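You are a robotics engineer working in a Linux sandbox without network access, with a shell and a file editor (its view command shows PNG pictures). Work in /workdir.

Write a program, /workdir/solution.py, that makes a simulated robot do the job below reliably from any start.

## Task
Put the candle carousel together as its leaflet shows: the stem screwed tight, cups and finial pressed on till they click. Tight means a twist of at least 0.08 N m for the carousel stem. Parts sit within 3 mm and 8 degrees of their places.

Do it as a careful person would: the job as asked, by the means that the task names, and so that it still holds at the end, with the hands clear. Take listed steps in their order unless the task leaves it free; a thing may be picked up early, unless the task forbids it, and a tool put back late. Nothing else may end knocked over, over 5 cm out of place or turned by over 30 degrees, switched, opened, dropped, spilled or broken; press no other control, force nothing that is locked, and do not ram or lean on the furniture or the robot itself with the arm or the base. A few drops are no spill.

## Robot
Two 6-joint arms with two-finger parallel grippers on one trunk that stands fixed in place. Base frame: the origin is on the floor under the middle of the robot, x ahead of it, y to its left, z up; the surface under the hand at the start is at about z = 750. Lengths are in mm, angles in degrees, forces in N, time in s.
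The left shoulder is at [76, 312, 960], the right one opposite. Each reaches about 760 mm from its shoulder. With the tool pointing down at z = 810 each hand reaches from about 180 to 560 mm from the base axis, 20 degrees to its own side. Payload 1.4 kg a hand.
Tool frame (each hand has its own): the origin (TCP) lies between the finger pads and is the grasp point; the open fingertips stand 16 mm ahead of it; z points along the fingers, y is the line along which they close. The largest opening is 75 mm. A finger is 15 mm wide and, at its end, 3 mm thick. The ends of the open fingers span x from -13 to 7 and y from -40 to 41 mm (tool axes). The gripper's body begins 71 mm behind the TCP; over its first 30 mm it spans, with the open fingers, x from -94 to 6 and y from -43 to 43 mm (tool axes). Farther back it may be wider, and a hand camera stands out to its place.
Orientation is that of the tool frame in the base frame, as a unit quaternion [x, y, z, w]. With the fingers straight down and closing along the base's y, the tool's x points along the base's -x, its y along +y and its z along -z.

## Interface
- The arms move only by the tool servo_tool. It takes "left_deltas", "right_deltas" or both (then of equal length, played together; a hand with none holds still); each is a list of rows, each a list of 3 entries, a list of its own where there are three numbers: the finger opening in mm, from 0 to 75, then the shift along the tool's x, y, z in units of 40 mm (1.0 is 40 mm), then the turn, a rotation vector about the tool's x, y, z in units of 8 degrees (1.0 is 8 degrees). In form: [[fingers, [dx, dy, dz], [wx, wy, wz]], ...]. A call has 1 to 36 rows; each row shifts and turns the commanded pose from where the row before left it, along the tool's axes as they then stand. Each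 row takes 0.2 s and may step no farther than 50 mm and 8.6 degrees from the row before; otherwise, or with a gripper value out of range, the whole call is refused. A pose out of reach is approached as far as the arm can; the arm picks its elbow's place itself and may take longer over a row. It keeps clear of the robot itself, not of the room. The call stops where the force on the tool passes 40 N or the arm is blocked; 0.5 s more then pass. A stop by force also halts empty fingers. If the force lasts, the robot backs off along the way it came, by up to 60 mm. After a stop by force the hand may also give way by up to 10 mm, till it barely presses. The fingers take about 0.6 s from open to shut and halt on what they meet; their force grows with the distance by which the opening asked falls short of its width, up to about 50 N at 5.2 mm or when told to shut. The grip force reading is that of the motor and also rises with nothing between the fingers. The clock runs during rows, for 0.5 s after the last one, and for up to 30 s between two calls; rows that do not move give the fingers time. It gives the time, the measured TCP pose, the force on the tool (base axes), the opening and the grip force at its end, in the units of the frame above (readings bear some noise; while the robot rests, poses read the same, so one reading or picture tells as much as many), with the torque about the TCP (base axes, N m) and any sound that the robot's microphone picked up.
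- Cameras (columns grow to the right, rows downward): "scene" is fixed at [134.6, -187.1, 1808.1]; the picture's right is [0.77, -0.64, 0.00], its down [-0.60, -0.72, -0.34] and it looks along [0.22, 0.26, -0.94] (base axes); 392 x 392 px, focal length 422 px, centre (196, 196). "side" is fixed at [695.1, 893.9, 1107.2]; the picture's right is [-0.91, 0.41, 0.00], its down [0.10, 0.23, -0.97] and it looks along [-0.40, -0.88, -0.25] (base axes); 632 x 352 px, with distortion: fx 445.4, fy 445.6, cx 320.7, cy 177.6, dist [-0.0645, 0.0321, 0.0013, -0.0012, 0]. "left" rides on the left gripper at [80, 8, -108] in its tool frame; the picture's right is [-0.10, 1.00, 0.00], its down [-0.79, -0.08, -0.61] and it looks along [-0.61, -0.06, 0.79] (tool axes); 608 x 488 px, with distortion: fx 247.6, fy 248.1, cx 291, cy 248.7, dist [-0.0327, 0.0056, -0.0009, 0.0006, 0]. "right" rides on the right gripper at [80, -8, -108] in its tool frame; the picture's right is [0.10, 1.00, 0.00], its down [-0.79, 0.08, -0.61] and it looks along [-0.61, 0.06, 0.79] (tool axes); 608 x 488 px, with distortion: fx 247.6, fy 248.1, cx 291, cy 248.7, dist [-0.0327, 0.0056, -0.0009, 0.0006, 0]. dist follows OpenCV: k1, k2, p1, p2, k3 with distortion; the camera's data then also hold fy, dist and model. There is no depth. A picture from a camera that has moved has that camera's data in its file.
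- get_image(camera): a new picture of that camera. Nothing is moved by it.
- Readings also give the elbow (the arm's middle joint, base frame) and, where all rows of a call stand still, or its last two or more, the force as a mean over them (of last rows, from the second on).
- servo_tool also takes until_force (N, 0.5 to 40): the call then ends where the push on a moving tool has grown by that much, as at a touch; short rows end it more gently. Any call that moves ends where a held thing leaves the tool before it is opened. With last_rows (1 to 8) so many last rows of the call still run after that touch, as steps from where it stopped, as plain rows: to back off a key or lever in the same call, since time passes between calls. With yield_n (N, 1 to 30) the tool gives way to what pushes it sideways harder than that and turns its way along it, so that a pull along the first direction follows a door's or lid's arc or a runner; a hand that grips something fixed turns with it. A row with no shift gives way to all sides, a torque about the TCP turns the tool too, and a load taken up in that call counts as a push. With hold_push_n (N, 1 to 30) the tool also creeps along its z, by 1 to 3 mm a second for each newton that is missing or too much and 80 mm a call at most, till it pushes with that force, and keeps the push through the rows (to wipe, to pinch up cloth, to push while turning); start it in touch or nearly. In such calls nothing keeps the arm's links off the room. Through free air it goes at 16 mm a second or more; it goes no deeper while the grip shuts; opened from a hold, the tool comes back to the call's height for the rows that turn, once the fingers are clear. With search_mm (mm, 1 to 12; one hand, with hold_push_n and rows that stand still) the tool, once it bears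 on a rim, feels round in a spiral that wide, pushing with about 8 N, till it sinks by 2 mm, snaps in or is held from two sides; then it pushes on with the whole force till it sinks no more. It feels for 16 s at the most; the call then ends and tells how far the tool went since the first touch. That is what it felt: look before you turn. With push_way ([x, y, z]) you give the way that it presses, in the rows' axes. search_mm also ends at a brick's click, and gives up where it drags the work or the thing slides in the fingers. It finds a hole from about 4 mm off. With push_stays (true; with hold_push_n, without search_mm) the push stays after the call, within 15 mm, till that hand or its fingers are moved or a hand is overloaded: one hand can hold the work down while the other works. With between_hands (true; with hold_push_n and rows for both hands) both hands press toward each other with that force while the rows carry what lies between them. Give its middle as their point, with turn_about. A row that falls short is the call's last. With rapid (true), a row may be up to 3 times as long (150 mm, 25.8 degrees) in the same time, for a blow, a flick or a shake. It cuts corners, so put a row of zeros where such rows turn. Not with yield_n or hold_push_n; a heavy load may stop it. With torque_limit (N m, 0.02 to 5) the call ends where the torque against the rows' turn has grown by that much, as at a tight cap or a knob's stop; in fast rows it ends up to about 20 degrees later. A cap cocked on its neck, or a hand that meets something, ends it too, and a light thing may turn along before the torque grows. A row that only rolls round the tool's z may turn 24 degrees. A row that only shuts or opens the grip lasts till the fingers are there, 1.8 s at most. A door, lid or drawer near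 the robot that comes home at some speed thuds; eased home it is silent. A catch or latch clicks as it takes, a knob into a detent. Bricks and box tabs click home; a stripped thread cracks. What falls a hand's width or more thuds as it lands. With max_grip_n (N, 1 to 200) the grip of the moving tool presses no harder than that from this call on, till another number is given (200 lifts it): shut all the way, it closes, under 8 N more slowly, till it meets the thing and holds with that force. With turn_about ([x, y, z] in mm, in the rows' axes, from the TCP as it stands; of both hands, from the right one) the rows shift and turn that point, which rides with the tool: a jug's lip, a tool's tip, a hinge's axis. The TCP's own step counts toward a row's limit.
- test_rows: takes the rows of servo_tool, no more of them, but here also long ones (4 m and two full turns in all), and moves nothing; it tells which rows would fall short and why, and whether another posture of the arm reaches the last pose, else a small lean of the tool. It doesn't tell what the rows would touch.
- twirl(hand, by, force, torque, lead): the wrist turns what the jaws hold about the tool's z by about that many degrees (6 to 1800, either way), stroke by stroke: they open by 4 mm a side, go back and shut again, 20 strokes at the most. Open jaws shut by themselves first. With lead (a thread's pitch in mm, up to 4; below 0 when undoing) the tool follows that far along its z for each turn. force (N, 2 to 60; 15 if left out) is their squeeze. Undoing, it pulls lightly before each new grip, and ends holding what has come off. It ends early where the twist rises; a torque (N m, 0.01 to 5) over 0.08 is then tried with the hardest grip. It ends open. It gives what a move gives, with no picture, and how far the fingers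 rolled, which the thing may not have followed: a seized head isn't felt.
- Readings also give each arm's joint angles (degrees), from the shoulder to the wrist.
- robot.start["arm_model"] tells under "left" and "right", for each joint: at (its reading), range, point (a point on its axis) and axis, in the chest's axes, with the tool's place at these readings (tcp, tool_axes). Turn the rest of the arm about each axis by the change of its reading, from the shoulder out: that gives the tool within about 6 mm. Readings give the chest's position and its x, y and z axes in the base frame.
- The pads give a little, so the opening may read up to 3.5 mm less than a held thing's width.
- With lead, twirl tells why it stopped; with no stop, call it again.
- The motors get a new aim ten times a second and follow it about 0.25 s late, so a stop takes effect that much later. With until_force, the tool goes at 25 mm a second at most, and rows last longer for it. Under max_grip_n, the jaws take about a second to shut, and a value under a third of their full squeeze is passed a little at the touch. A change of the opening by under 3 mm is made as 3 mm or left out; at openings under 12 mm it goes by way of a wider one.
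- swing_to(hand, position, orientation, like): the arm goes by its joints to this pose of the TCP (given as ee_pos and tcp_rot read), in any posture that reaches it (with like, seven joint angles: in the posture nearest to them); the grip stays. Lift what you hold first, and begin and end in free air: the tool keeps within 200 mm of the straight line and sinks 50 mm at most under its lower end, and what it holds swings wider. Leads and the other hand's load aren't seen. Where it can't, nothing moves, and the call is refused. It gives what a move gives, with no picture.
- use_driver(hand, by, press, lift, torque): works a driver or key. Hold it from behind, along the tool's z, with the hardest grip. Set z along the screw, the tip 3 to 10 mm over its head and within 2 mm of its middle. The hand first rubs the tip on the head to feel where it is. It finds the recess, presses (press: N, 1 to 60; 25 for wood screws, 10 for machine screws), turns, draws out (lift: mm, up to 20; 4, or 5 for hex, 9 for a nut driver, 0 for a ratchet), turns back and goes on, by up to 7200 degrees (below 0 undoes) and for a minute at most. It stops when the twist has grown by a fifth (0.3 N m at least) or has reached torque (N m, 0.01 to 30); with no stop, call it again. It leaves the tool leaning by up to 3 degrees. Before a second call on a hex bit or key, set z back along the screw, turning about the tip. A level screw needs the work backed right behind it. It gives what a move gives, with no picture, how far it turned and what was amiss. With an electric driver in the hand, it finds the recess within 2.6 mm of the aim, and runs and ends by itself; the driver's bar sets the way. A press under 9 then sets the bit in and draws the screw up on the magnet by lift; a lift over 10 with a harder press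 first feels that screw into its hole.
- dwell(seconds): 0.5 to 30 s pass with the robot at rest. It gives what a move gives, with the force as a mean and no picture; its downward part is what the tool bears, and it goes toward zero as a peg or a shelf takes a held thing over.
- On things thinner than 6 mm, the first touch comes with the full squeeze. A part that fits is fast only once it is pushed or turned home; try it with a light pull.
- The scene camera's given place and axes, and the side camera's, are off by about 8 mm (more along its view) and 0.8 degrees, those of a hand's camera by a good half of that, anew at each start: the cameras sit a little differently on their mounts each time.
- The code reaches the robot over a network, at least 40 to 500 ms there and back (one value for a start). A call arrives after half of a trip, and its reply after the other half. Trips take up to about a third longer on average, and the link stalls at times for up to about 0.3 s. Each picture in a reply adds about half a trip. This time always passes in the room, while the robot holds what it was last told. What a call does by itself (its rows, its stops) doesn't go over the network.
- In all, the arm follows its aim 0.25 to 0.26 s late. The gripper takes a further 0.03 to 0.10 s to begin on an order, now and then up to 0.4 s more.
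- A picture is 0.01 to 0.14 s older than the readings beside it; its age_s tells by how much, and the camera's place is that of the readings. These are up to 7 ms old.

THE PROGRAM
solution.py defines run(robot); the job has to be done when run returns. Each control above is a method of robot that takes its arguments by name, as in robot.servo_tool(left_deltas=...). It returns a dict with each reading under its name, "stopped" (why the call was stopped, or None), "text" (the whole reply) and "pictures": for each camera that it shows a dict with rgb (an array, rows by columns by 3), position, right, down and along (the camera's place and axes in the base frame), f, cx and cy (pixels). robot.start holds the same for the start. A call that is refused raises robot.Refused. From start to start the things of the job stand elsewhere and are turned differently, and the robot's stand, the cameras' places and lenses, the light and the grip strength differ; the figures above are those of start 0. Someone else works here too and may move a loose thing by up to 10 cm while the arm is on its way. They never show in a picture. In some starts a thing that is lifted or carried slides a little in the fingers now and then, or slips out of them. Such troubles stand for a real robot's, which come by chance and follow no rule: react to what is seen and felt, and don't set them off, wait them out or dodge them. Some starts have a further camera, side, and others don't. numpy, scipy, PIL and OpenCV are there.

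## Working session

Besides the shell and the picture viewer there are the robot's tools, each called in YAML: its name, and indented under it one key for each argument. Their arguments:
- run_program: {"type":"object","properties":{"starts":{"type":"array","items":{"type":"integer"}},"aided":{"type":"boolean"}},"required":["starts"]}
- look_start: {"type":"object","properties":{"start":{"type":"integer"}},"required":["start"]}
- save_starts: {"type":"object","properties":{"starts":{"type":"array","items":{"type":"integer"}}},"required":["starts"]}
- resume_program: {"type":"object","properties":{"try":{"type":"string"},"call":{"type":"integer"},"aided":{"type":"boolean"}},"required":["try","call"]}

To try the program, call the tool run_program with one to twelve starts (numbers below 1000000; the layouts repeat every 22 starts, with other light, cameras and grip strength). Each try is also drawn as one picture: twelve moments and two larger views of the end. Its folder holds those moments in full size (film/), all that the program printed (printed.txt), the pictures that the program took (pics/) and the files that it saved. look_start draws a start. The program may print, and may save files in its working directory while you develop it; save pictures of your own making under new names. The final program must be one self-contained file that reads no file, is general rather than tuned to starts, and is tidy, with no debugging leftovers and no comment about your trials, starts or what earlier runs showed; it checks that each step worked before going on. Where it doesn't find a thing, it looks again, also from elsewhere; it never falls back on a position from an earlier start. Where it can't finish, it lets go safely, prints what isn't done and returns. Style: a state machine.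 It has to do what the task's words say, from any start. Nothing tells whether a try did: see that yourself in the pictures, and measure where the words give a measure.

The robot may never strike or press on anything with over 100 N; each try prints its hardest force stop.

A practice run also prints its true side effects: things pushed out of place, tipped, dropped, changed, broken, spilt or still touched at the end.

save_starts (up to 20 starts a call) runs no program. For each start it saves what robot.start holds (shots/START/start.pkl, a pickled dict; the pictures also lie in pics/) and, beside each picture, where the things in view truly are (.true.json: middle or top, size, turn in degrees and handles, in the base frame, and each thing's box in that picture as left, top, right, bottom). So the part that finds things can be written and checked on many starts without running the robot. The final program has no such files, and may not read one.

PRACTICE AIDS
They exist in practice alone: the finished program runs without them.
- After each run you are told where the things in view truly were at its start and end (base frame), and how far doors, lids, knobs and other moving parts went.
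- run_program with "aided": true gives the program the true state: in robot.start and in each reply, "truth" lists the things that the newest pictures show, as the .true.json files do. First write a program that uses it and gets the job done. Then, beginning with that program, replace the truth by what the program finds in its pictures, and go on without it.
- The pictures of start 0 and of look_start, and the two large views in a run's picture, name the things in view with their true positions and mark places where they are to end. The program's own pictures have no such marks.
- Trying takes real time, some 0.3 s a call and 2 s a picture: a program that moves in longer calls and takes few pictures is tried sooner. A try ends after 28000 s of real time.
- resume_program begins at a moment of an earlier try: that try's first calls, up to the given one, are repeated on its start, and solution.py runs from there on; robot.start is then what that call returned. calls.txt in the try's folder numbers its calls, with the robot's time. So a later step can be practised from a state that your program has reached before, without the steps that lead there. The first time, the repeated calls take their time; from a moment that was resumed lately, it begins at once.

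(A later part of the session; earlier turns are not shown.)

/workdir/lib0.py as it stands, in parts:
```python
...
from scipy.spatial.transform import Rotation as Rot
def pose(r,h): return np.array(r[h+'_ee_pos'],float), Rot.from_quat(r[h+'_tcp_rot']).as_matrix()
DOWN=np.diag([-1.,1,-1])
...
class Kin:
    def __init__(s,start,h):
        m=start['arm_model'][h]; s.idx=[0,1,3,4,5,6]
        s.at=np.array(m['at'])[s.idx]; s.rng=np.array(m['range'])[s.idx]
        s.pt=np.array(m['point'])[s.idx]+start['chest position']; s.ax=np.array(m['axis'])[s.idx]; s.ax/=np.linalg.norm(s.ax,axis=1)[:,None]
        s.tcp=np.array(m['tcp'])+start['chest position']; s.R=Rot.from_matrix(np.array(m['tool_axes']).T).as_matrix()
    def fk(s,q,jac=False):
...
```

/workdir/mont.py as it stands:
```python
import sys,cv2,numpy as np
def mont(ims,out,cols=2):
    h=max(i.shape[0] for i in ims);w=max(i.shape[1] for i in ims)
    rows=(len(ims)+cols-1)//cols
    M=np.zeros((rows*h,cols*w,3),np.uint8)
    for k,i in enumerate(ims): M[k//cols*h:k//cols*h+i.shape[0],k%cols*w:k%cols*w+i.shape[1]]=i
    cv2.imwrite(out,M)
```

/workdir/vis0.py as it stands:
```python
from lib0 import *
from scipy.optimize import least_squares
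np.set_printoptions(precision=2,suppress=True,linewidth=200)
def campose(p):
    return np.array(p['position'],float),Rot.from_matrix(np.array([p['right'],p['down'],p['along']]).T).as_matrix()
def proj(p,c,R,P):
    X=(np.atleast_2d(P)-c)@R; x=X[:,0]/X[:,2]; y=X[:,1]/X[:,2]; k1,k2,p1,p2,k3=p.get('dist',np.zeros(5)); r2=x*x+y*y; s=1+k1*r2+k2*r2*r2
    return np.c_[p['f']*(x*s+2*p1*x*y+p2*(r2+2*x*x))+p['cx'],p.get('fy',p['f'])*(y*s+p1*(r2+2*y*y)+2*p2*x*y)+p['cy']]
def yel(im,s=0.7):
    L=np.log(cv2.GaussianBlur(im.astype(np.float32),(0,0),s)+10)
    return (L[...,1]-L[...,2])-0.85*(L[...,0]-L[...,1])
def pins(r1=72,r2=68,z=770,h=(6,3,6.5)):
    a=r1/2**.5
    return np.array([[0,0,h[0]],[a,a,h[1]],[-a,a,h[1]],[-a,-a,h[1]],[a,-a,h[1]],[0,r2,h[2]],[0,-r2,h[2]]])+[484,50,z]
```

View /workdir/v1.png

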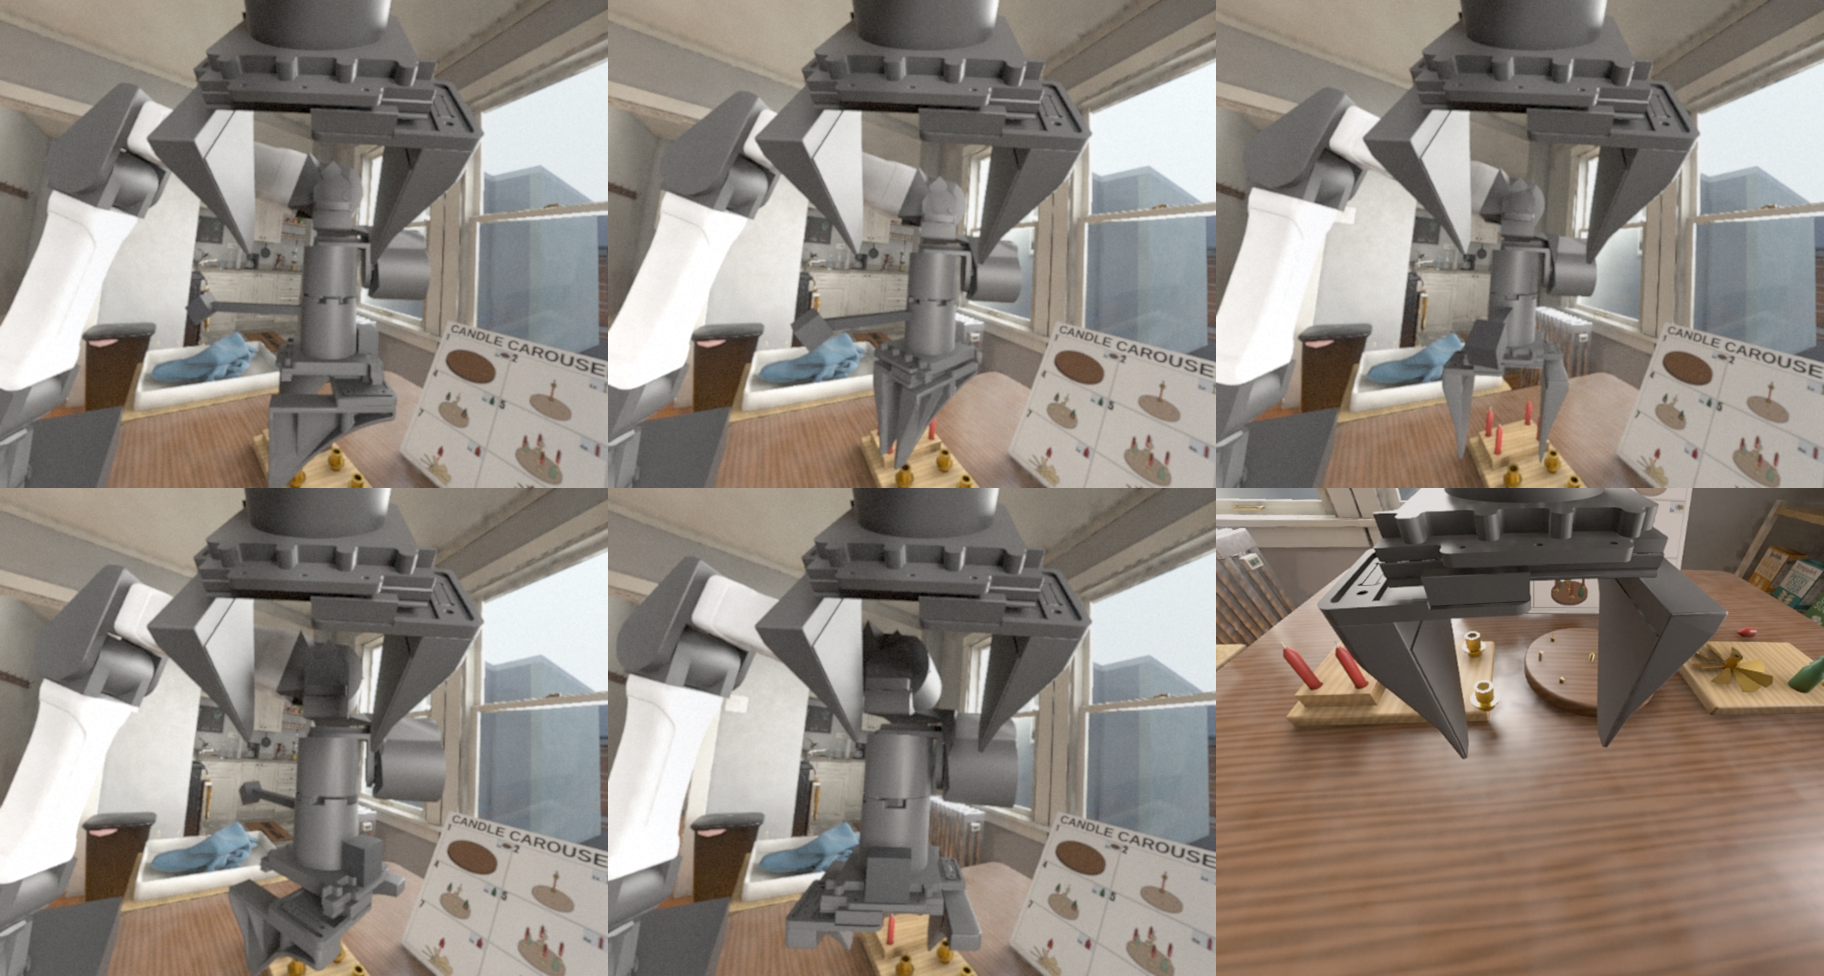

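View /workdir/v2.png

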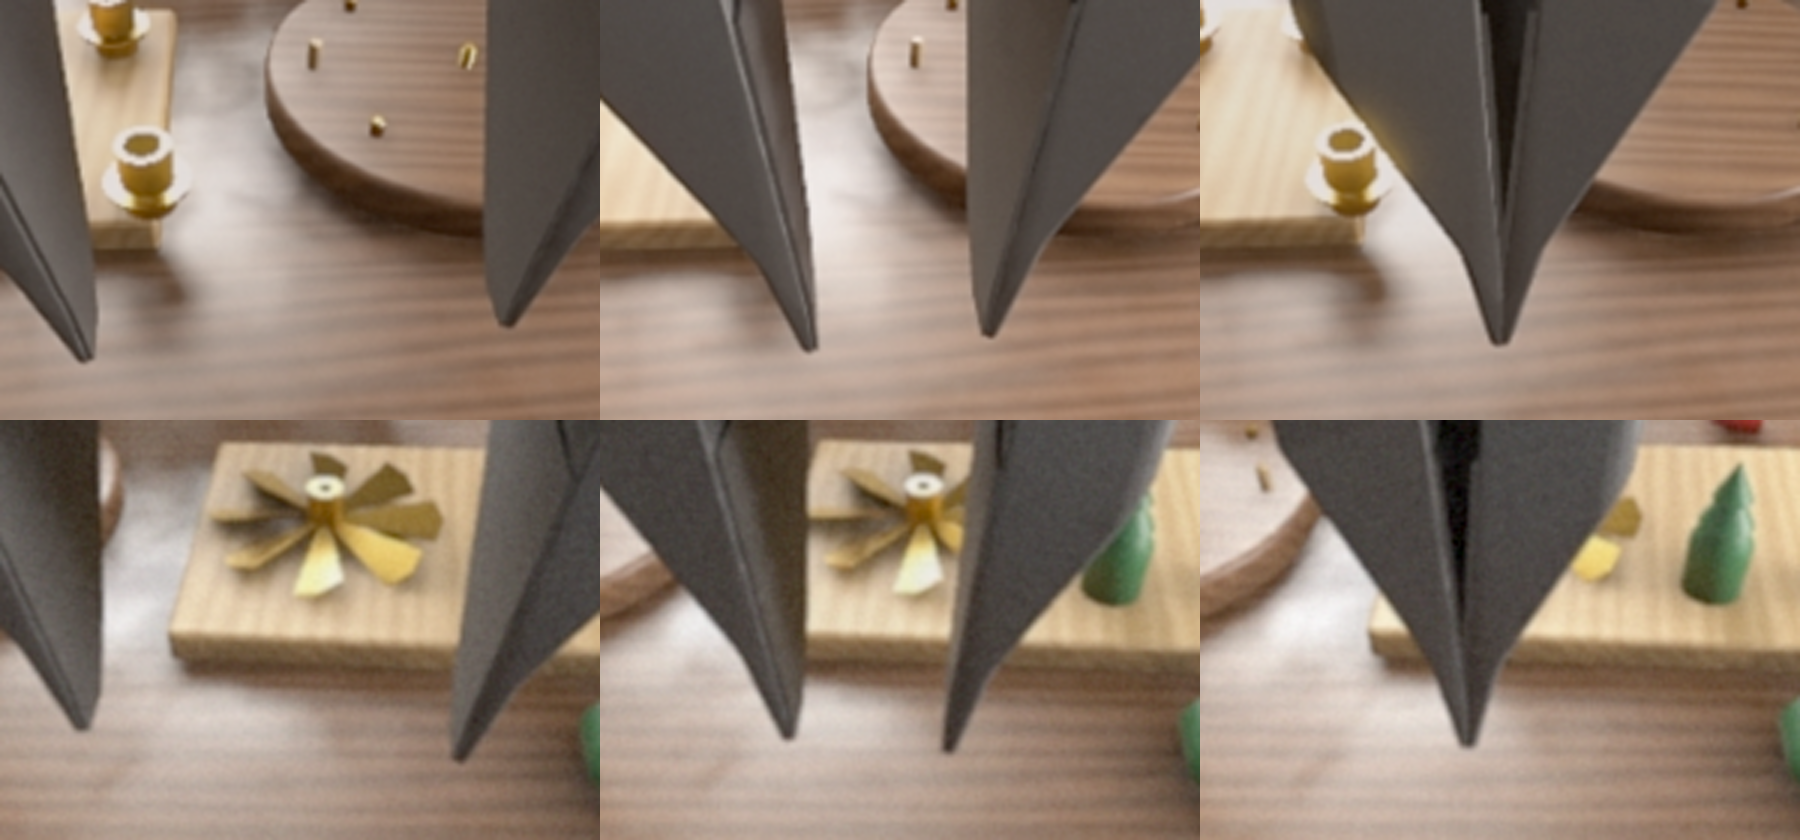

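```bash
cd /workdir; python3 - <<'E'
from mont import *
import pickle
s,D=pickle.load(open(f'runs/008_start0/data.pkl','rb'))
g=lambda d:(255*(d['pic']['rgb'][::-1,::-1,::-1]/255.)**0.8).astype(np.uint8)
mont([cv2.resize(g(D[i])[220:488,190:460],None,fx=1.7,fy=1.7,interpolation=cv2.INTER_CUBIC) for i in (15,16,17,18,20,21,22,24,26,27,29)]+[cv2.resize(g(D[10])[220:488,180:450],None,fx=1.7,fy=1.7,interpolation=cv2.INTER_CUBIC)],'v1.png',4)
E
```

```text
(no output)
```

View /workdir/v1.png

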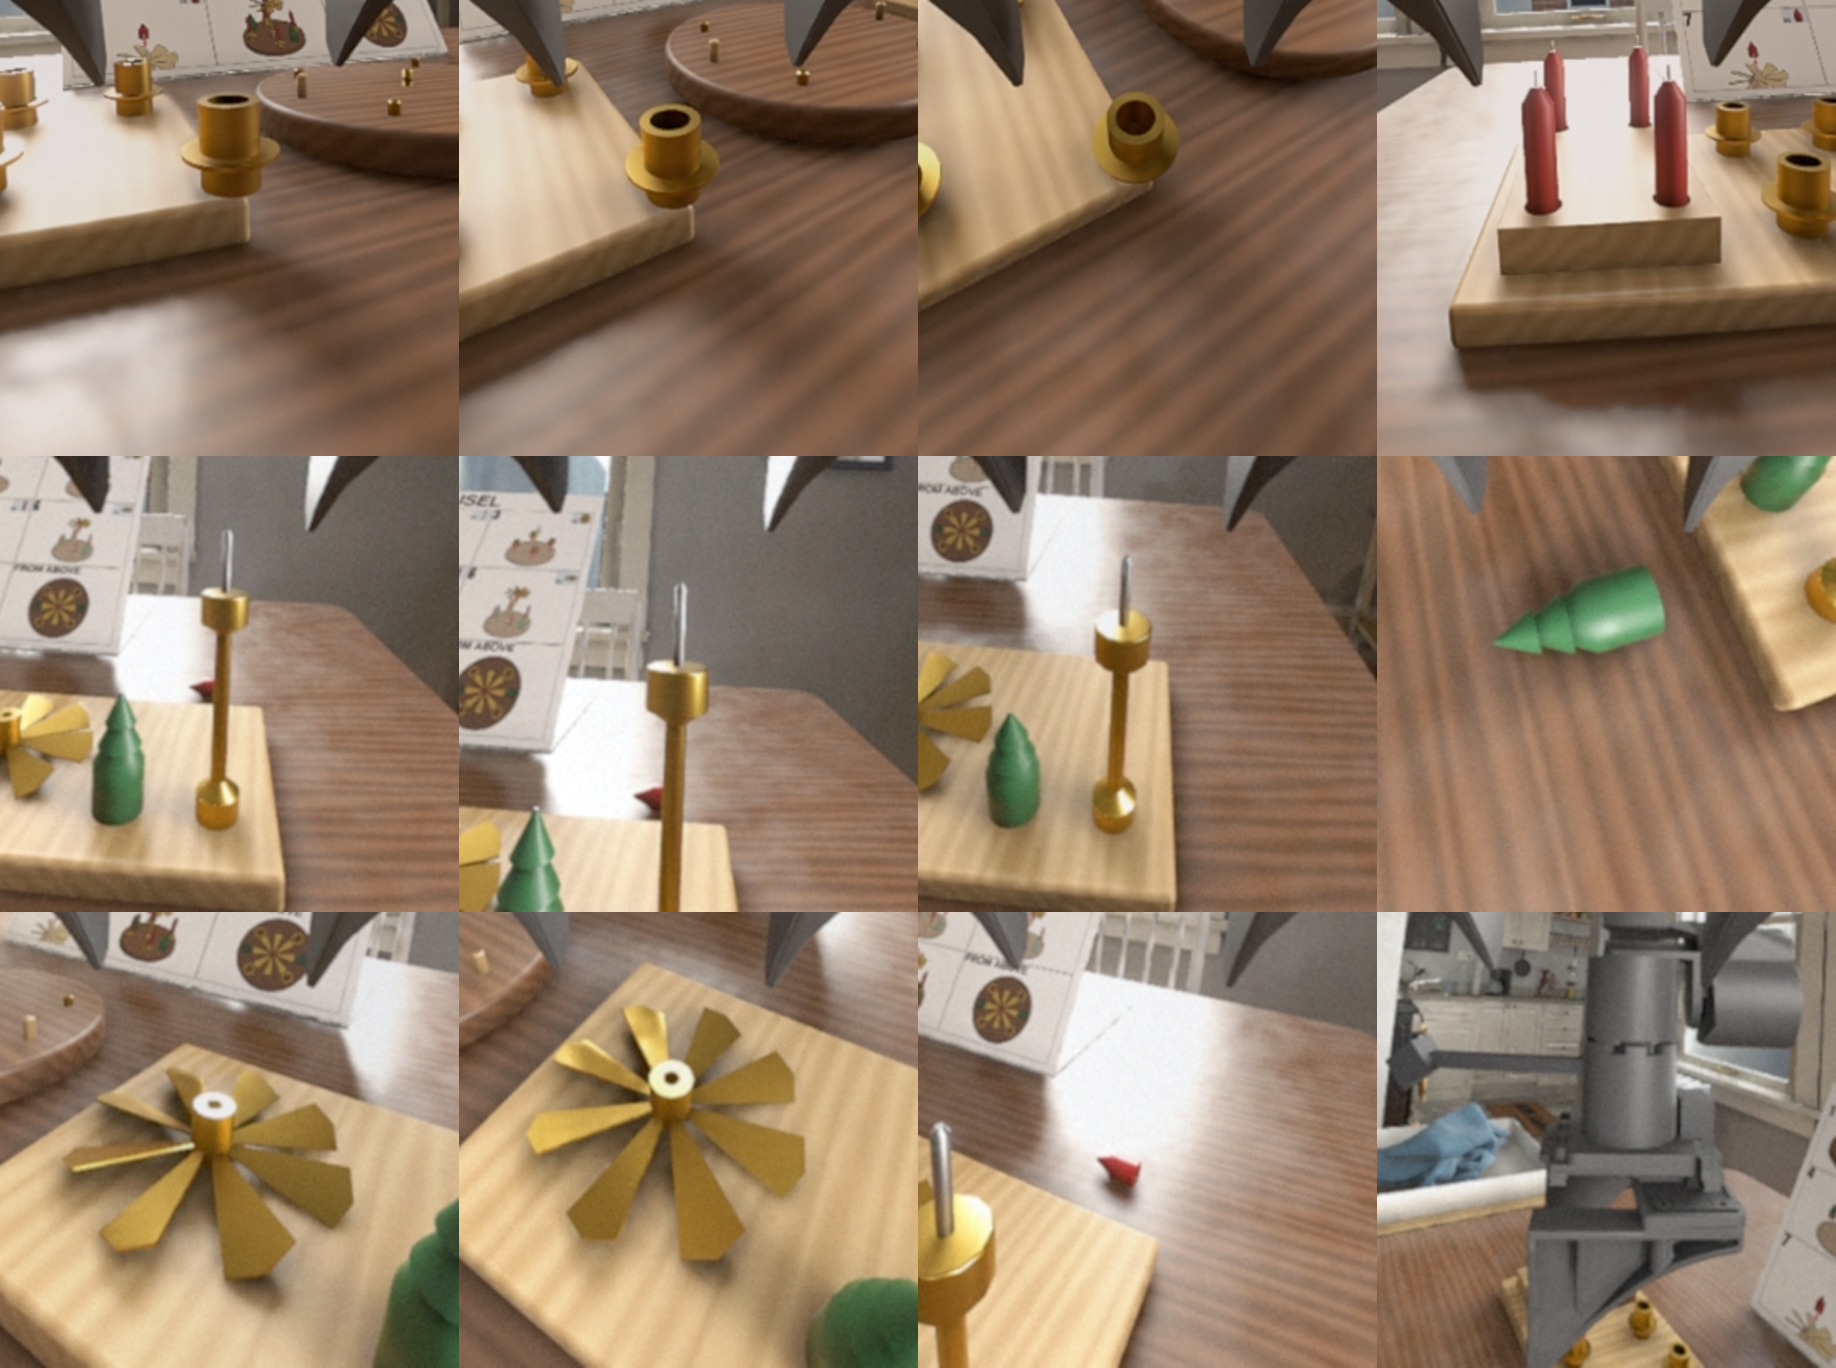

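```bash
cd /workdir; cat > t6.py <<'E'
from vis0 import *
for n in (0,3):
    s=pickle.load(open(f'shots/{n}/start.pkl','rb')); K=Kin(s,'left')
    A=pickle.load(open(f'runs/006_start{n}/rec.pkl','rb'))[1:]
    T=[];E=[]
    for tag,t,qc,q,qm,p,pp,F,M in A:
        J=K.fk(qm,True)[2]; J[:3]/=1000
        T.append(J.T@np.r_[F,M]); E.append(qc-qm)
    T=np.array(T);E=np.array(E)
    for j in range(6):
        c=np.polyfit(E[:,j],T[:,j],1); print(n,j,'Nm/rad %.1f off %.2f'%(c[0]*57.3,c[1]),'res Nm %.3f'%np.std(T[:,j]-np.polyval(c,E[:,j])),'in deg %.2f'%(np.std(T[:,j]-np.polyval(c,E[:,j]))/abs(c[0])))
    print(np.std([a[3]-a[4] for a in A],axis=0),np.mean([a[3]-a[4] for a in A],axis=0))
E
python3 t6.py
```

```text
0 0 Nm/rad -9.2 off 0.02 res Nm 0.197 in deg 1.23
0 1 Nm/rad -10.8 off 0.06 res Nm 0.282 in deg 1.49
0 2 Nm/rad -23.7 off 0.11 res Nm 0.282 in deg 0.68
0 3 Nm/rad -6.6 off 0.09 res Nm 0.276 in deg 2.41
0 4 Nm/rad 1.4 off -0.02 res Nm 0.083 in deg 3.41
0 5 Nm/rad -1.9 off -0.01 res Nm 0.043 in deg 1.26
[0.04 0.06 0.08 0.08 0.06 0.06] [ 0.03 -0.01 -0.02  0.04  0.02  0.02]
3 0 Nm/rad -12.8 off 0.01 res Nm 0.206 in deg 0.92
3 1 Nm/rad -14.8 off -0.05 res Nm 0.256 in deg 0.99
3 2 Nm/rad -17.6 off 0.02 res Nm 0.322 in deg 1.05
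3 3 Nm/rad -2.7 off 0.00 res Nm 0.208 in deg 4.41
3 4 Nm/rad 2.5 off -0.01 res Nm 0.099 in deg 2.28
3 5 Nm/rad -2.1 off -0.01 res Nm 0.032 in deg 0.88
[0.05 0.04 0.07 0.07 0.05 0.07] [ 0.03 -0.01  0.03 -0.01  0.01  0.02]
```

```bash
mkdir -p /workdir/src; cd /workdir; cat > src/a_geom.py <<'E'
"""Puts the candle carousel together as its leaflet shows.

Lengths are in mm, angles in degrees, poses are 4 x 4 matrices in the base frame.
"""
import itertools

import cv2
import numpy as np
from scipy.spatial.transform import Rotation

# ---------------------------------------------------------------- geometry

X, Y, Z = np.eye(3)


def unit(v):
    v = np.asarray(v, float)
    return v / np.maximum(np.linalg.norm(v, axis=-1, keepdims=True), 1e-12)


def length(v):
    return float(np.linalg.norm(v))


def turn(rotvec):
    return cv2.Rodrigues(np.radians(np.asarray(rotvec, float)))[0]


def rotvec(matrix):
    return Rotation.from_matrix(matrix).as_rotvec(degrees=True)


def pose(position=(0, 0, 0), axes=None):
    out = np.eye(4)
    out[:3, 3] = position
    if axes is not None:
        out[:3, :3] = axes
    return out


def inverse(a):
    return pose(-a[:3, :3].T @ a[:3, 3], a[:3, :3].T)


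def apply(a, points):
    return np.asarray(points, float) @ a[:3, :3].T + a[:3, 3]


def shifted(a, by):
    return pose(a[:3, 3] + by, a[:3, :3])


def nudged(a, twist):
    """The pose shifted by twist[:3] and turned about its own origin by twist[3:]."""
    return pose(a[:3, 3] + twist[:3], turn(twist[3:]) @ a[:3, :3])


def twist_between(a, b):
    return np.r_[b[:3, 3] - a[:3, 3], rotvec(b[:3, :3] @ a[:3, :3].T)]


def angle_between(a, b):
    return float(np.degrees(np.arccos(np.clip(unit(a) @ unit(b), -1, 1))))


def swing(a, b):
    """The least rotation that takes direction a to direction b."""
    normal = np.cross(a, b)
    if length(normal) < 1e-9:
        normal = np.cross(a, X if abs(unit(a)[0]) < 0.9 else Y)
    return turn(unit(normal) * angle_between(a, b))


def heading(degrees):
    return turn(Z * degrees) @ X


def bearing(v):
    return float(np.degrees(np.arctan2(v[1], v[0])))


def tool_axes(yaw, tilt):
    """Fingers down, camera behind them as seen along yaw, fingertips leaning forward by tilt."""
    return turn(Z * yaw) @ turn(-Y * tilt) @ np.diag([-1.0, 1.0, -1.0])


E
cat > src/b_shapes.py <<'E'
# ---------------------------------------------------------------- the kit

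class Shape:
    """A turned part: (radius, height) corners from the foot up, about its own z."""

    def __init__(self, name, colour, corners):
        self.name, self.colour = name, colour
        corners = np.array(corners, float)
        self.profile = np.vstack([[0, corners[0, 1]], corners, [0, corners[-1, 1]]])
        self.radius, self.height = self.profile.max(axis=0)
        step = np.diff(self.profile, axis=0)
        self.normals = unit(np.c_[step[:, 1], -step[:, 0]])
        rising = step[:, 1] > 1e-6
        self.low, self.high = self.profile[:-1][rising], self.profile[1:][rising]

    def depth(self, eye, rays):
        """How far each ray from eye (own frame) goes till it meets the part; inf if it misses."""
        rise = np.where(np.abs(rays[:, 2:]) < 1e-9, 1e-9, rays[:, 2:])
        ends = (self.low[:, 1] - eye[2]) / rise, (self.high[:, 1] - eye[2]) / rise
        near, far = np.maximum(np.minimum(*ends), 0), np.maximum(*ends)
        slope = (self.high[:, 0] - self.low[:, 0]) / (self.high[:, 1] - self.low[:, 1])
        r0, r1 = self.low[:, 0] + slope * (eye[2] - self.low[:, 1]), slope * rise
        a = (rays[:, :2] ** 2).sum(axis=1, keepdims=True) - r1 ** 2
        b = rays[:, :2] @ eye[:2, None] - r0 * r1
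        c = eye[:2] @ eye[:2] - r0 ** 2
        closest = np.clip(-b / np.where(np.abs(a) < 1e-9, 1e-9, a), near, far)
        out = np.full(near.shape, np.inf)
        for t in (far, closest, near):
            out = np.where((a * t * t + 2 * b * t + c < 0) & (far > near), t, out)
        return out.min(axis=1)

    def outline(self, eye, spacing):
        """Points of the silhouette as seen from eye (own frame), and their outward normals."""
        away = max(length(eye[:2]), 1e-6)
        limbs, points, normals = [], [], []
        for p, q, n in zip(self.profile[:-1], self.profile[1:], self.normals):
            side = n[0] * p[0] - n[1] * (eye[2] - p[1])
            cosine = side / (n[0] * away) if n[0] > 1e-6 else np.sign(side)
            limbs.append(np.arccos(np.clip(cosine, -1, 1)))
            count = int(length(q - p) / spacing + 0.5)
            if abs(cosine) < 1 and count:
                along = p + (q - p) * (np.arange(count)[:, None] + 0.5) / count
                points.append(np.c_[along, np.full(count, limbs[-1])])
                normals.append(np.tile(n, (count, 1)))
        for i, p in enumerate(self.profile[1:-1]):
            first, last = sorted(limbs[i:i + 2])
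            count = int((last - first) * p[0] / spacing + 0.5)
            n, m = self.normals[i:i + 2]
            if count and n[0] * m[1] - n[1] * m[0] > 0:
                angles = first + (last - first) * (np.arange(count) + 0.5) / count
                points.append(np.c_[np.tile(p, (count, 1)), angles])
                across = unit(np.c_[np.full(count, p[1] - eye[2]), away * np.cos(angles) - p[0]])
                normals.append(across * np.sign(across @ (n + m))[:, None])
        if not points:
            return np.zeros((0, 3)), np.zeros((0, 3))
        points, normals = np.vstack(points), np.vstack(normals)
        angles = np.arctan2(eye[1], eye[0]) + np.r_[points[:, 2], -points[:, 2]]
        radial = np.c_[np.cos(angles), np.sin(angles)]
        points, normals = (np.c_[radial * v[:, :1], v[:, 1]]
                           for v in (np.tile(points, (2, 1)), np.tile(normals, (2, 1))))
        free = np.isinf(self.depth(eye, unit(points + 0.7 * normals - eye)))
        return points[free], normals[free]


TABLE_Z, BOARD_Z, PLINTH_Z = 750.0, 766.0, 772.0
PLINTH = Shape('plinth', 'walnut', [(92, -22), (92, -3), (89, 0)])
SCREW = Shape('screw', 'pin', [(3, 0), (3, 10.3), (2.3, 11)])
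STUD = Shape('stud', 'pin', [(3, 0), (3, 5.7), (2.2, 6.5)])
DOWEL = Shape('dowel', 'pin', [(3, 0), (3, 10.3), (2.3, 11)])
STEM = Shape('stem', 'brass', [(12, 0), (12, 12), (4, 20), (4, 100), (10, 100), (10, 113), (2, 114)])
NEEDLE = Shape('needle', 'steel', [(2, 114), (2, 140), (1, 141)])
CUP = Shape('cup', 'brass', [(9.5, 0), (9.5, 10), (16, 11), (16, 12), (10, 12), (10, 28)])
TREE = Shape('tree', 'green', [(13, 0), (13, 24), (9, 33), (10.5, 33), (6.5, 43), (8, 43), (0.3, 58)])
CANDLE = Shape('candle', 'red', [(6.5, 0), (6.5, 54), (2.5, 59)])
WHEEL = Shape('vane wheel', 'brass', [(7, 0), (7, 21)])
FINIAL = Shape('finial', 'red', [(8, 0), (8, 15), (0.3, 30)])
STUD_PLACES = [68 * heading(a) for a in (45, 135, 225, 315)]
DOWEL_PLACES = [70 * Y, -70 * Y]


E
cat > src/c_vision.py <<'E'
# ---------------------------------------------------------------- seeing

def ramp(value, low, high):
    return np.clip((value - low) / (high - low), 0, 1)


def sample(image, uv):
    uv = uv.astype(np.float32).reshape(len(uv), -1, 2)
    return cv2.remap(image, uv, None, cv2.INTER_LINEAR, borderMode=cv2.BORDER_REPLICATE)


class View:
    """One picture, the pose of its camera, and how much each pixel looks like each material."""

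    def __init__(self, picture, camera):
        self.camera = camera
        self.focal = np.array([picture['f'], picture.get('fy', picture['f'])])
        self.centre = np.array([picture['cx'], picture['cy']])
        self.lens = np.array(picture.get('dist', np.zeros(5)), float)
        self.rgb = cv2.GaussianBlur(picture['rgb'].astype(np.float32), (0, 0), 0.6)
        self.size = np.array(self.rgb.shape[1::-1])
        self.hidden = np.zeros(self.rgb.shape[:2], np.float32)
        log = np.log(self.rgb + 10)
        self.redness = log[..., 0] - log[..., 1]
        self.yellowness = log[..., 1] - log[..., 2] - 0.85 * self.redness
        self.maps = {}

    def material(self, colour):
        if colour not in self.maps:
            self.maps[colour] = self.classify(colour).astype(np.float32)
        return self.maps[colour]

    def classify(self, colour):
        if colour == 'red':
            return ramp(-self.yellowness, 0.05, 0.45)
        if colour == 'green':
            return ramp(-self.redness, 0.0, 0.3)
        if colour == 'shine':
            return ramp(self.rgb[..., 1], 170, 235)
        warm = ramp(self.redness, -0.1, 0.02)
        if colour == 'brass':
            return ramp(self.yellowness, 0.2, 0.6) * warm
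        levels = np.clip(self.yellowness * 200 + 100, 0, 255).astype(np.uint8)
        around = (cv2.medianBlur(levels, 41) - 100.0) / 200
        return ramp(self.yellowness - around, 0.0, 0.22) * warm

    def project(self, points):
        local = apply(inverse(self.camera), np.atleast_2d(points))
        x, y = np.clip(local[:, :2] / np.maximum(local[:, 2:], 1.0), -2.5, 2.5).T
        k1, k2, p1, p2, k3 = self.lens
        r2 = x * x + y * y
        scale = 1 + r2 * (k1 + r2 * (k2 + r2 * k3))
        bent = np.c_[x * scale + 2 * p1 * x * y + p2 * (r2 + 2 * x * x),
                     y * scale + p1 * (r2 + 2 * y * y) + 2 * p2 * x * y]
        return bent * self.focal + self.centre

    def rays(self, uv):
        bent = (np.atleast_2d(uv) - self.centre) / self.focal
        flat = cv2.undistortPoints(bent.reshape(-1, 1, 2), np.eye(3), self.lens).reshape(-1, 2)
        return unit(np.c_[flat, np.ones(len(flat))]) @ self.camera[:3, :3].T

    def on_level(self, uv, z):
        rays, eye = self.rays(uv), self.camera[:3, 3]
        return eye + rays * ((z - eye[2]) / np.minimum(rays[:, 2:], -1e-3))

    def shows(self, uv):
        inside = ((uv > 4) & (uv < self.size - 5)).all(axis=1)
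        return inside & (sample(self.hidden, uv)[:, 0] < 0.01)

    def edges(self, uv, across, colour, reach):
        """For each outline point, how far outward the part's edge lies and how clear it is."""
        steps = np.arange(-reach - 2.5, reach + 2.6, 0.5)
        line = uv[:, None] + steps[None, :, None] * across[:, None]
        rgb = sample(self.rgb, line)
        own = sample(self.material(colour), line)
        window = lambda v, k: v[:, 5 + k:len(steps) - 5 + k]
        inner = lambda v: (window(v, -2) + window(v, -3) + window(v, -4)) / 3
        outer = lambda v: (window(v, 2) + window(v, 3) + window(v, 4)) / 3
        slopes = [np.linalg.norm(window(rgb, k + 1) - window(rgb, k - 1), axis=2) for k in (-1, 0, 1)]
        fall = inner(own) - outer(own)
        if colour in ('brass', 'pin'):
            shine = sample(self.material('shine'), line)
            fall += 0.6 * np.maximum(inner(shine) - outer(shine), 0) * (1 - outer(own))
        clear = np.clip(fall, 0, 0.6) / 0.6 * ramp(slopes[1], 3, 20)
        clear *= (slopes[1] >= slopes[0]) & (slopes[1] > slopes[2])
        offsets = steps[5:-5]
        best = np.arange(len(uv)), np.argmax(clear * np.exp(-(offsets / reach) ** 2), axis=1)
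        before, peak, after = (s[best] for s in slopes)
        fine = 0.25 * (after - before) / np.maximum(2 * peak - before - after, 1e-6)
        return offsets[best[1]] + np.clip(fine, -0.25, 0.25), clear[best]

    def outline(self, shape, at, others=()):
        """The shape's outline points that nothing hides: place, normal, pixel, pixel normal, scale."""
        eye = self.camera[:3, 3]
        own_eye = apply(inverse(at), eye)
        spacing = length(own_eye) / self.focal[0] * np.clip(shape.radius / 4, 1.2, 2.5)
        points, normals = shape.outline(own_eye, spacing)
        points, normals = apply(at, points), normals @ at[:3, :3].T
        uv = self.project(points)
        keep = self.shows(uv) if len(uv) else np.zeros(0, bool)
        for other, other_at in others:
            if keep.any() and other_at is not at:
                back = inverse(other_at)
                rays = unit(points + 0.7 * normals - eye) @ back[:3, :3].T
                ahead = np.inf if other.colour == shape.colour else np.linalg.norm(points - eye, axis=1) - 3
                keep &= other.depth(apply(back, eye), rays) >= ahead
        points, normals, uv = points[keep], normals[keep], uv[keep]
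        if not len(uv):
            return None
        tangent = unit(self.project(points + 0.1 * unit(np.cross(normals, points - eye))) - uv)
        across = np.c_[tangent[:, 1], -tangent[:, 0]]
        scale = ((self.project(points + 0.1 * normals) - uv) * across).sum(axis=1) / 0.1
        return points, normals, uv, across * np.sign(scale)[:, None], np.abs(scale)


class Fit:
    """The pose of a rigid group of shapes that best matches their outlines in some views.

    spread is how far the start pose may be off: three shifts and three turns along `axes`.
    """

    def __init__(self, views, members, start, spread, axes=None, others=(), reaches=(9, 6, 4, 3, 2, 2)):
        frame = np.kron(np.eye(2), np.eye(3) if axes is None else axes)
        prior = frame @ np.diag(np.asarray(spread, float) ** -2) @ frame.T
        self.pose = start
        for reach in reaches:
            rows, offsets, clear = self.measure(views, members, others, reach)
            drift, step = twist_between(start, self.pose), np.zeros(6)
            for _ in range(4):
                weights = clear / (1 + ((offsets - rows @ step) / (0.3 * reach)) ** 2) / (0.5 * reach) ** 2
                self.seen = rows.T @ (rows * weights[:, None])
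                step = np.linalg.solve(self.seen + prior, rows.T @ (weights * offsets) - prior @ drift)
            self.pose = nudged(self.pose, step)
        self.cover = np.linalg.inv(self.seen + prior)
        self.count = len(clear)
        self.hits = (clear > 0.25) & (np.abs(offsets - rows @ step) < 1.0)
        self.match = float(self.hits.mean()) if self.count else 0.0

    def measure(self, views, members, others, reach):
        placed = [(shape, self.pose @ local) for shape, local in members]
        rows, offsets, clear, self.owner = [np.zeros((0, 6))], [[]], [[]], []
        for view, (index, (shape, at)) in itertools.product(views, enumerate(placed)):
            found = view.outline(shape, at, placed + list(others))
            if found is not None:
                points, normals, uv, across, scale = found
                arm = np.radians(np.cross(points - self.pose[:3, 3], normals))
                rows.append(np.c_[normals, arm] * scale[:, None])
                offset, clearness = view.edges(uv, across, shape.colour, reach)
                offsets.append(offset)
                clear.append(clearness)
                self.owner += [index] * len(uv)
        self.owner = np.array(self.owner, int)
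        return np.vstack(rows), np.concatenate(offsets), np.concatenate(clear)


BARE_PLINTH = ([(SCREW, pose())] + [(STUD, pose(p)) for p in STUD_PLACES]
               + [(DOWEL, pose(p)) for p in DOWEL_PLACES])


def find_plinth(view):
    """The bare plinth, known by the pattern of its seven pins, or None."""
    blobs = cv2.GaussianBlur(view.material('pin'), (0, 0), 1.5) - cv2.GaussianBlur(view.material('pin'), (0, 0), 5)
    v, u = np.nonzero((blobs >= cv2.dilate(blobs, np.ones((9, 9)))) & (blobs > 0.1) & (view.hidden < 0.5))
    if len(u) < 5:
        return None
    spots = view.on_level(np.c_[u, v].astype(float), PLINTH_Z + 4)[:, :2]
    spots = spots[np.linalg.norm(spots, axis=1) < 800]
    pins = np.array([local[:3, 3] for _, local in BARE_PLINTH])
    guesses = []
    for middle, stud in itertools.permutations(spots, 2):
        if abs(length(stud - middle) - length(pins[1])) < 9:
            guess = pose(np.r_[middle, PLINTH_Z], turn(Z * (bearing(stud - middle) - bearing(pins[1]))))
            gaps = np.linalg.norm(apply(guess, pins)[:, None, :2] - spots, axis=2).min(axis=1)
            crowd = (np.linalg.norm(spots - middle, axis=1) < 80).sum()
            guesses.append((np.exp(-(gaps / 9) ** 2).sum() - 0.2 * max(crowd - 7, 0), guess))
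    guesses.sort(key=lambda g: -g[0])
    fits = [Fit([view], BARE_PLINTH, guess, [20, 20, 12, 3, 3, 10]) for _, guess in guesses[:4]]
    best = max(fits, key=lambda f: f.hits.sum(), default=None)
    return best if best and best.match > 0.45 and len(set(best.owner[best.hits])) >= 6 else None


E
cat > mk.sh <<'E'
cat src/[a-y]_*.py > core.py
E
cat > dbg.py <<'E'
from core import *
from mont import mont
import pickle,time
np.set_printoptions(precision=2,suppress=True,linewidth=200)
def readcam(p): return pose(p['position'],Rotation.from_matrix(np.array([p['right'],p['down'],p['along']]).T).as_matrix())
def draw(view,placed,half=None,scale=None,size=450,centre=None):
    O=[(s,view.outline(s,a,placed)) for s,a in placed]; O=[(s,o) for s,o in O if o is not None]
    if not O: return np.zeros((size,size,3),np.uint8)
    uv=np.vstack([o[2] for _,o in O]); c=(uv.min(0)+uv.max(0))/2 if centre is None else np.array(centre)
    half=half or max(np.ptp(uv,axis=0).max()/2+10,20); k=size/(2*half)
    M=np.array([[-k,0,size/2+k*c[0]],[0,-k,size/2+k*c[1]]])
    im=cv2.warpAffine((255*(view.rgb/255)**0.8).astype(np.uint8)[...,::-1].copy(),M,(size,size),flags=cv2.INTER_CUBIC)
    for s,(P,N,uv,ac,sc) in O:
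        off,cl=view.edges(uv,ac,s.colour,2)
        for q,o,w in zip(uv,off,cl):
            cv2.circle(im,tuple(int(v) for v in np.round((M@np.r_[q,1])*16)),18,(0,255,0) if w>.25 and abs(o)<1 else (255,0,255),-1,cv2.LINE_AA,4)
    return im
E
sh mk.sh; cat > t7.py <<'E'
from dbg import *
ims=[]
for n in (0,22,44):
    s,D=pickle.load(open(f'runs/007_start{n}/data.pkl','rb'))
    t=time.time()
    for k,d in enumerate(D):
        v=View(d['pic'],readcam(d['pic'])); f=find_plinth(v)
        print('%.2f'%f.match if f else '-',end=' ')
        if f and k in(1,24): ims.append(draw(v,[(s,f.pose@l) for s,l in BARE_PLINTH],size=600))
    print(time.time()-t)
mont(ims,'v1.png',3)
E
python3 t7.py
```

```text
0.85 0.81 0.83 0.74 0.86 0.71 0.79 0.83 0.76 0.84 0.77 0.80 0.75 0.80 0.82 0.80 0.75 0.77 0.74 0.80 0.73 0.74 0.69 0.78 0.75 0.76 - 0.73 - - 0.74 - 0.80 0.72 0.70 0.64 0.76 0.66 0.71 - 12.452443838119507
0.70 0.70 0.76 0.65 0.78 0.72 0.76 0.83 0.75 0.75 0.77 0.80 0.71 0.76 0.79 0.70 0.69 0.78 0.69 0.71 0.74 0.81 0.79 0.78 0.79 0.78 0.79 0.77 0.76 - 0.71 - 0.74 0.81 0.77 0.81 0.77 0.81 0.81 0.79 12.041091442108154
0.85 0.83 0.80 - 0.86 0.80 0.76 - 0.73 - 0.80 0.84 0.79 0.77 0.85 0.76 0.70 0.80 0.75 0.77 0.87 0.85 0.86 0.80 0.81 0.85 - 0.80 0.81 - - - 0.88 0.89 0.83 0.88 0.87 0.90 0.80 0.84 12.2996084690094
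```

View /workdir/v1.png

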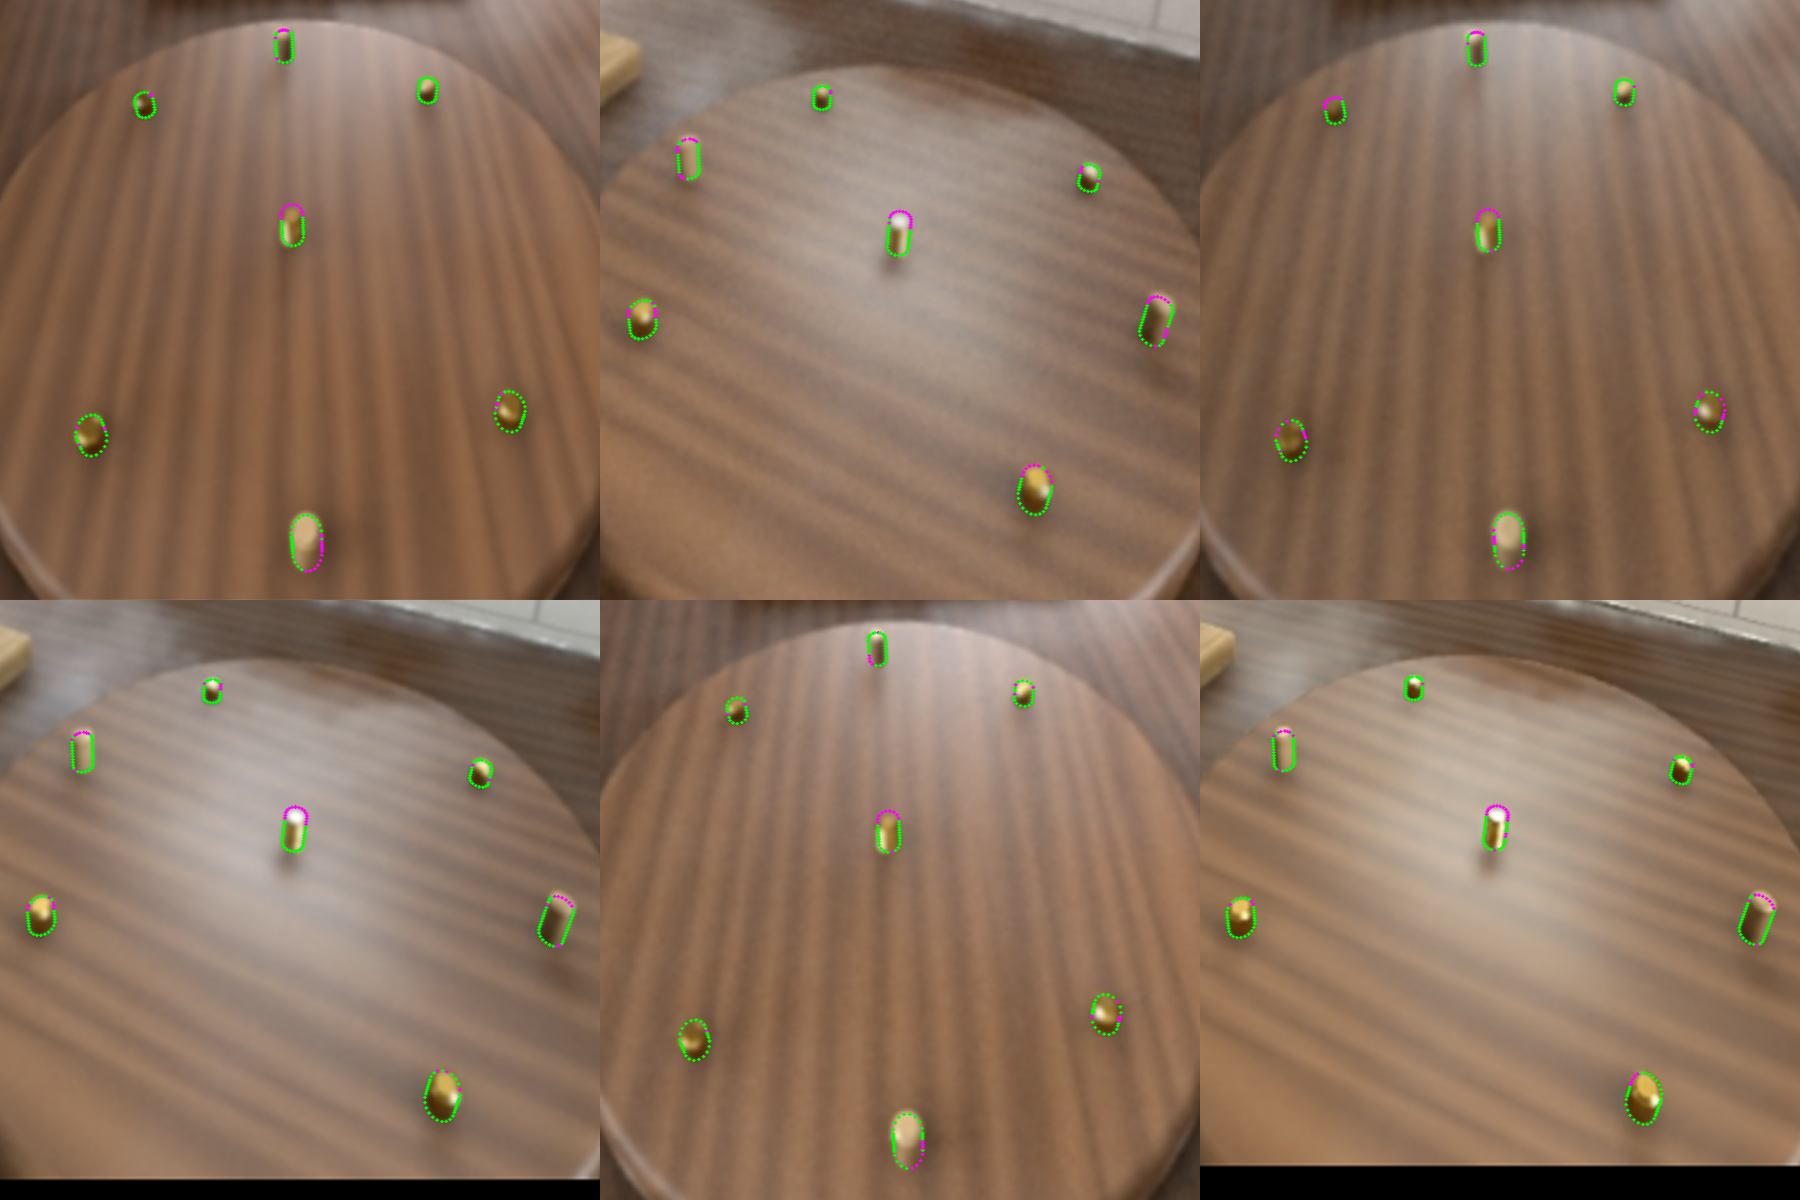

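```bash
cd /workdir; cat > t8.py <<'E'
from dbg import *
s,D=pickle.load(open(f'runs/008_start0/data.pkl','rb'))
def tool(r,h): return pose(r[h+'_ee_pos'],Rotation.from_quat(r[h+'_tcp_rot']).as_matrix())
def ortho(v,T,f,ar,br,k=4):
    a,b=np.meshgrid(np.arange(*ar,1/k),np.arange(*br,1/k)); P=f(a.ravel(),b.ravel())
    uv=v.project(apply(T,P)).reshape(*a.shape,2).astype(np.float32)
    im=(255*(cv2.remap(v.rgb,uv,None,cv2.INTER_CUBIC).clip(0,255)/255)**.7).astype(np.uint8)[...,::-1].copy()
    for x in range(-200,200,20):
        cv2.line(im,(int((x-ar[0])*k),0),(int((x-ar[0])*k),2000),(0,255,0),1); cv2.putText(im,str(x),(int((x-ar[0])*k)+2,12),0,.4,(0,0,255))
        cv2.line(im,(0,int((x-br[0])*k)),(2000,int((x-br[0])*k)),(0,255,0),1); cv2.putText(im,str(x),(0,int((x-br[0])*k)-2),0,.4,(0,0,255))
    return im
ims=[]
for i in (0,):
    d=D[i]; v=View(d['pic'],readcam(d['pic'])); T=tool(d['r'],'left')
    print(inverse(T)@v.camera)
    ims.append(ortho(v,T,lambda a,b:np.c_[6+0*a,a,b],(-90,90),(-110,30)))
d=D[10]; v=View(d['pic'],readcam(d['pic'])); T=tool(d['r'],'left'); print(apply(inverse(T),v.camera[:3,3]))
ims.append(ortho(v,T,lambda a,b:np.c_[a,-45+0*a,b],(-140,60),(-120,40)))
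ims.append(ortho(v,T,lambda a,b:np.c_[a,0*a,b],(-170,130),(-290,-40),3))
d=D[12]; v=View(d['pic'],readcam(d['pic'])); T=tool(d['r'],'left'); print(apply(inverse(T),v.camera[:3,3]))
ims.append(ortho(v,T,lambda a,b:np.c_[0*a,a,b],(-110,110),(-200,40),3))
mont(ims,'v1.png',2)
print(inverse(tool(D[5]['r'],'right'))@readcam(D[5]['pic']))
E
python3 t8.py
```

```text
[[  -0.1    -0.79   -0.61   80.11]
 [   1.     -0.08   -0.06    7.43]
 [  -0.     -0.61    0.79 -108.08]
 [   0.      0.      0.      1.  ]]
[ -32.19 -253.75 -174.48]
[ 250.7   -33.29 -178.73]
[[   0.1    -0.79   -0.61   79.15]
 [   1.      0.08    0.06   -7.17]
 [  -0.     -0.61    0.79 -107.36]
 [   0.      0.      0.      1.  ]]
```

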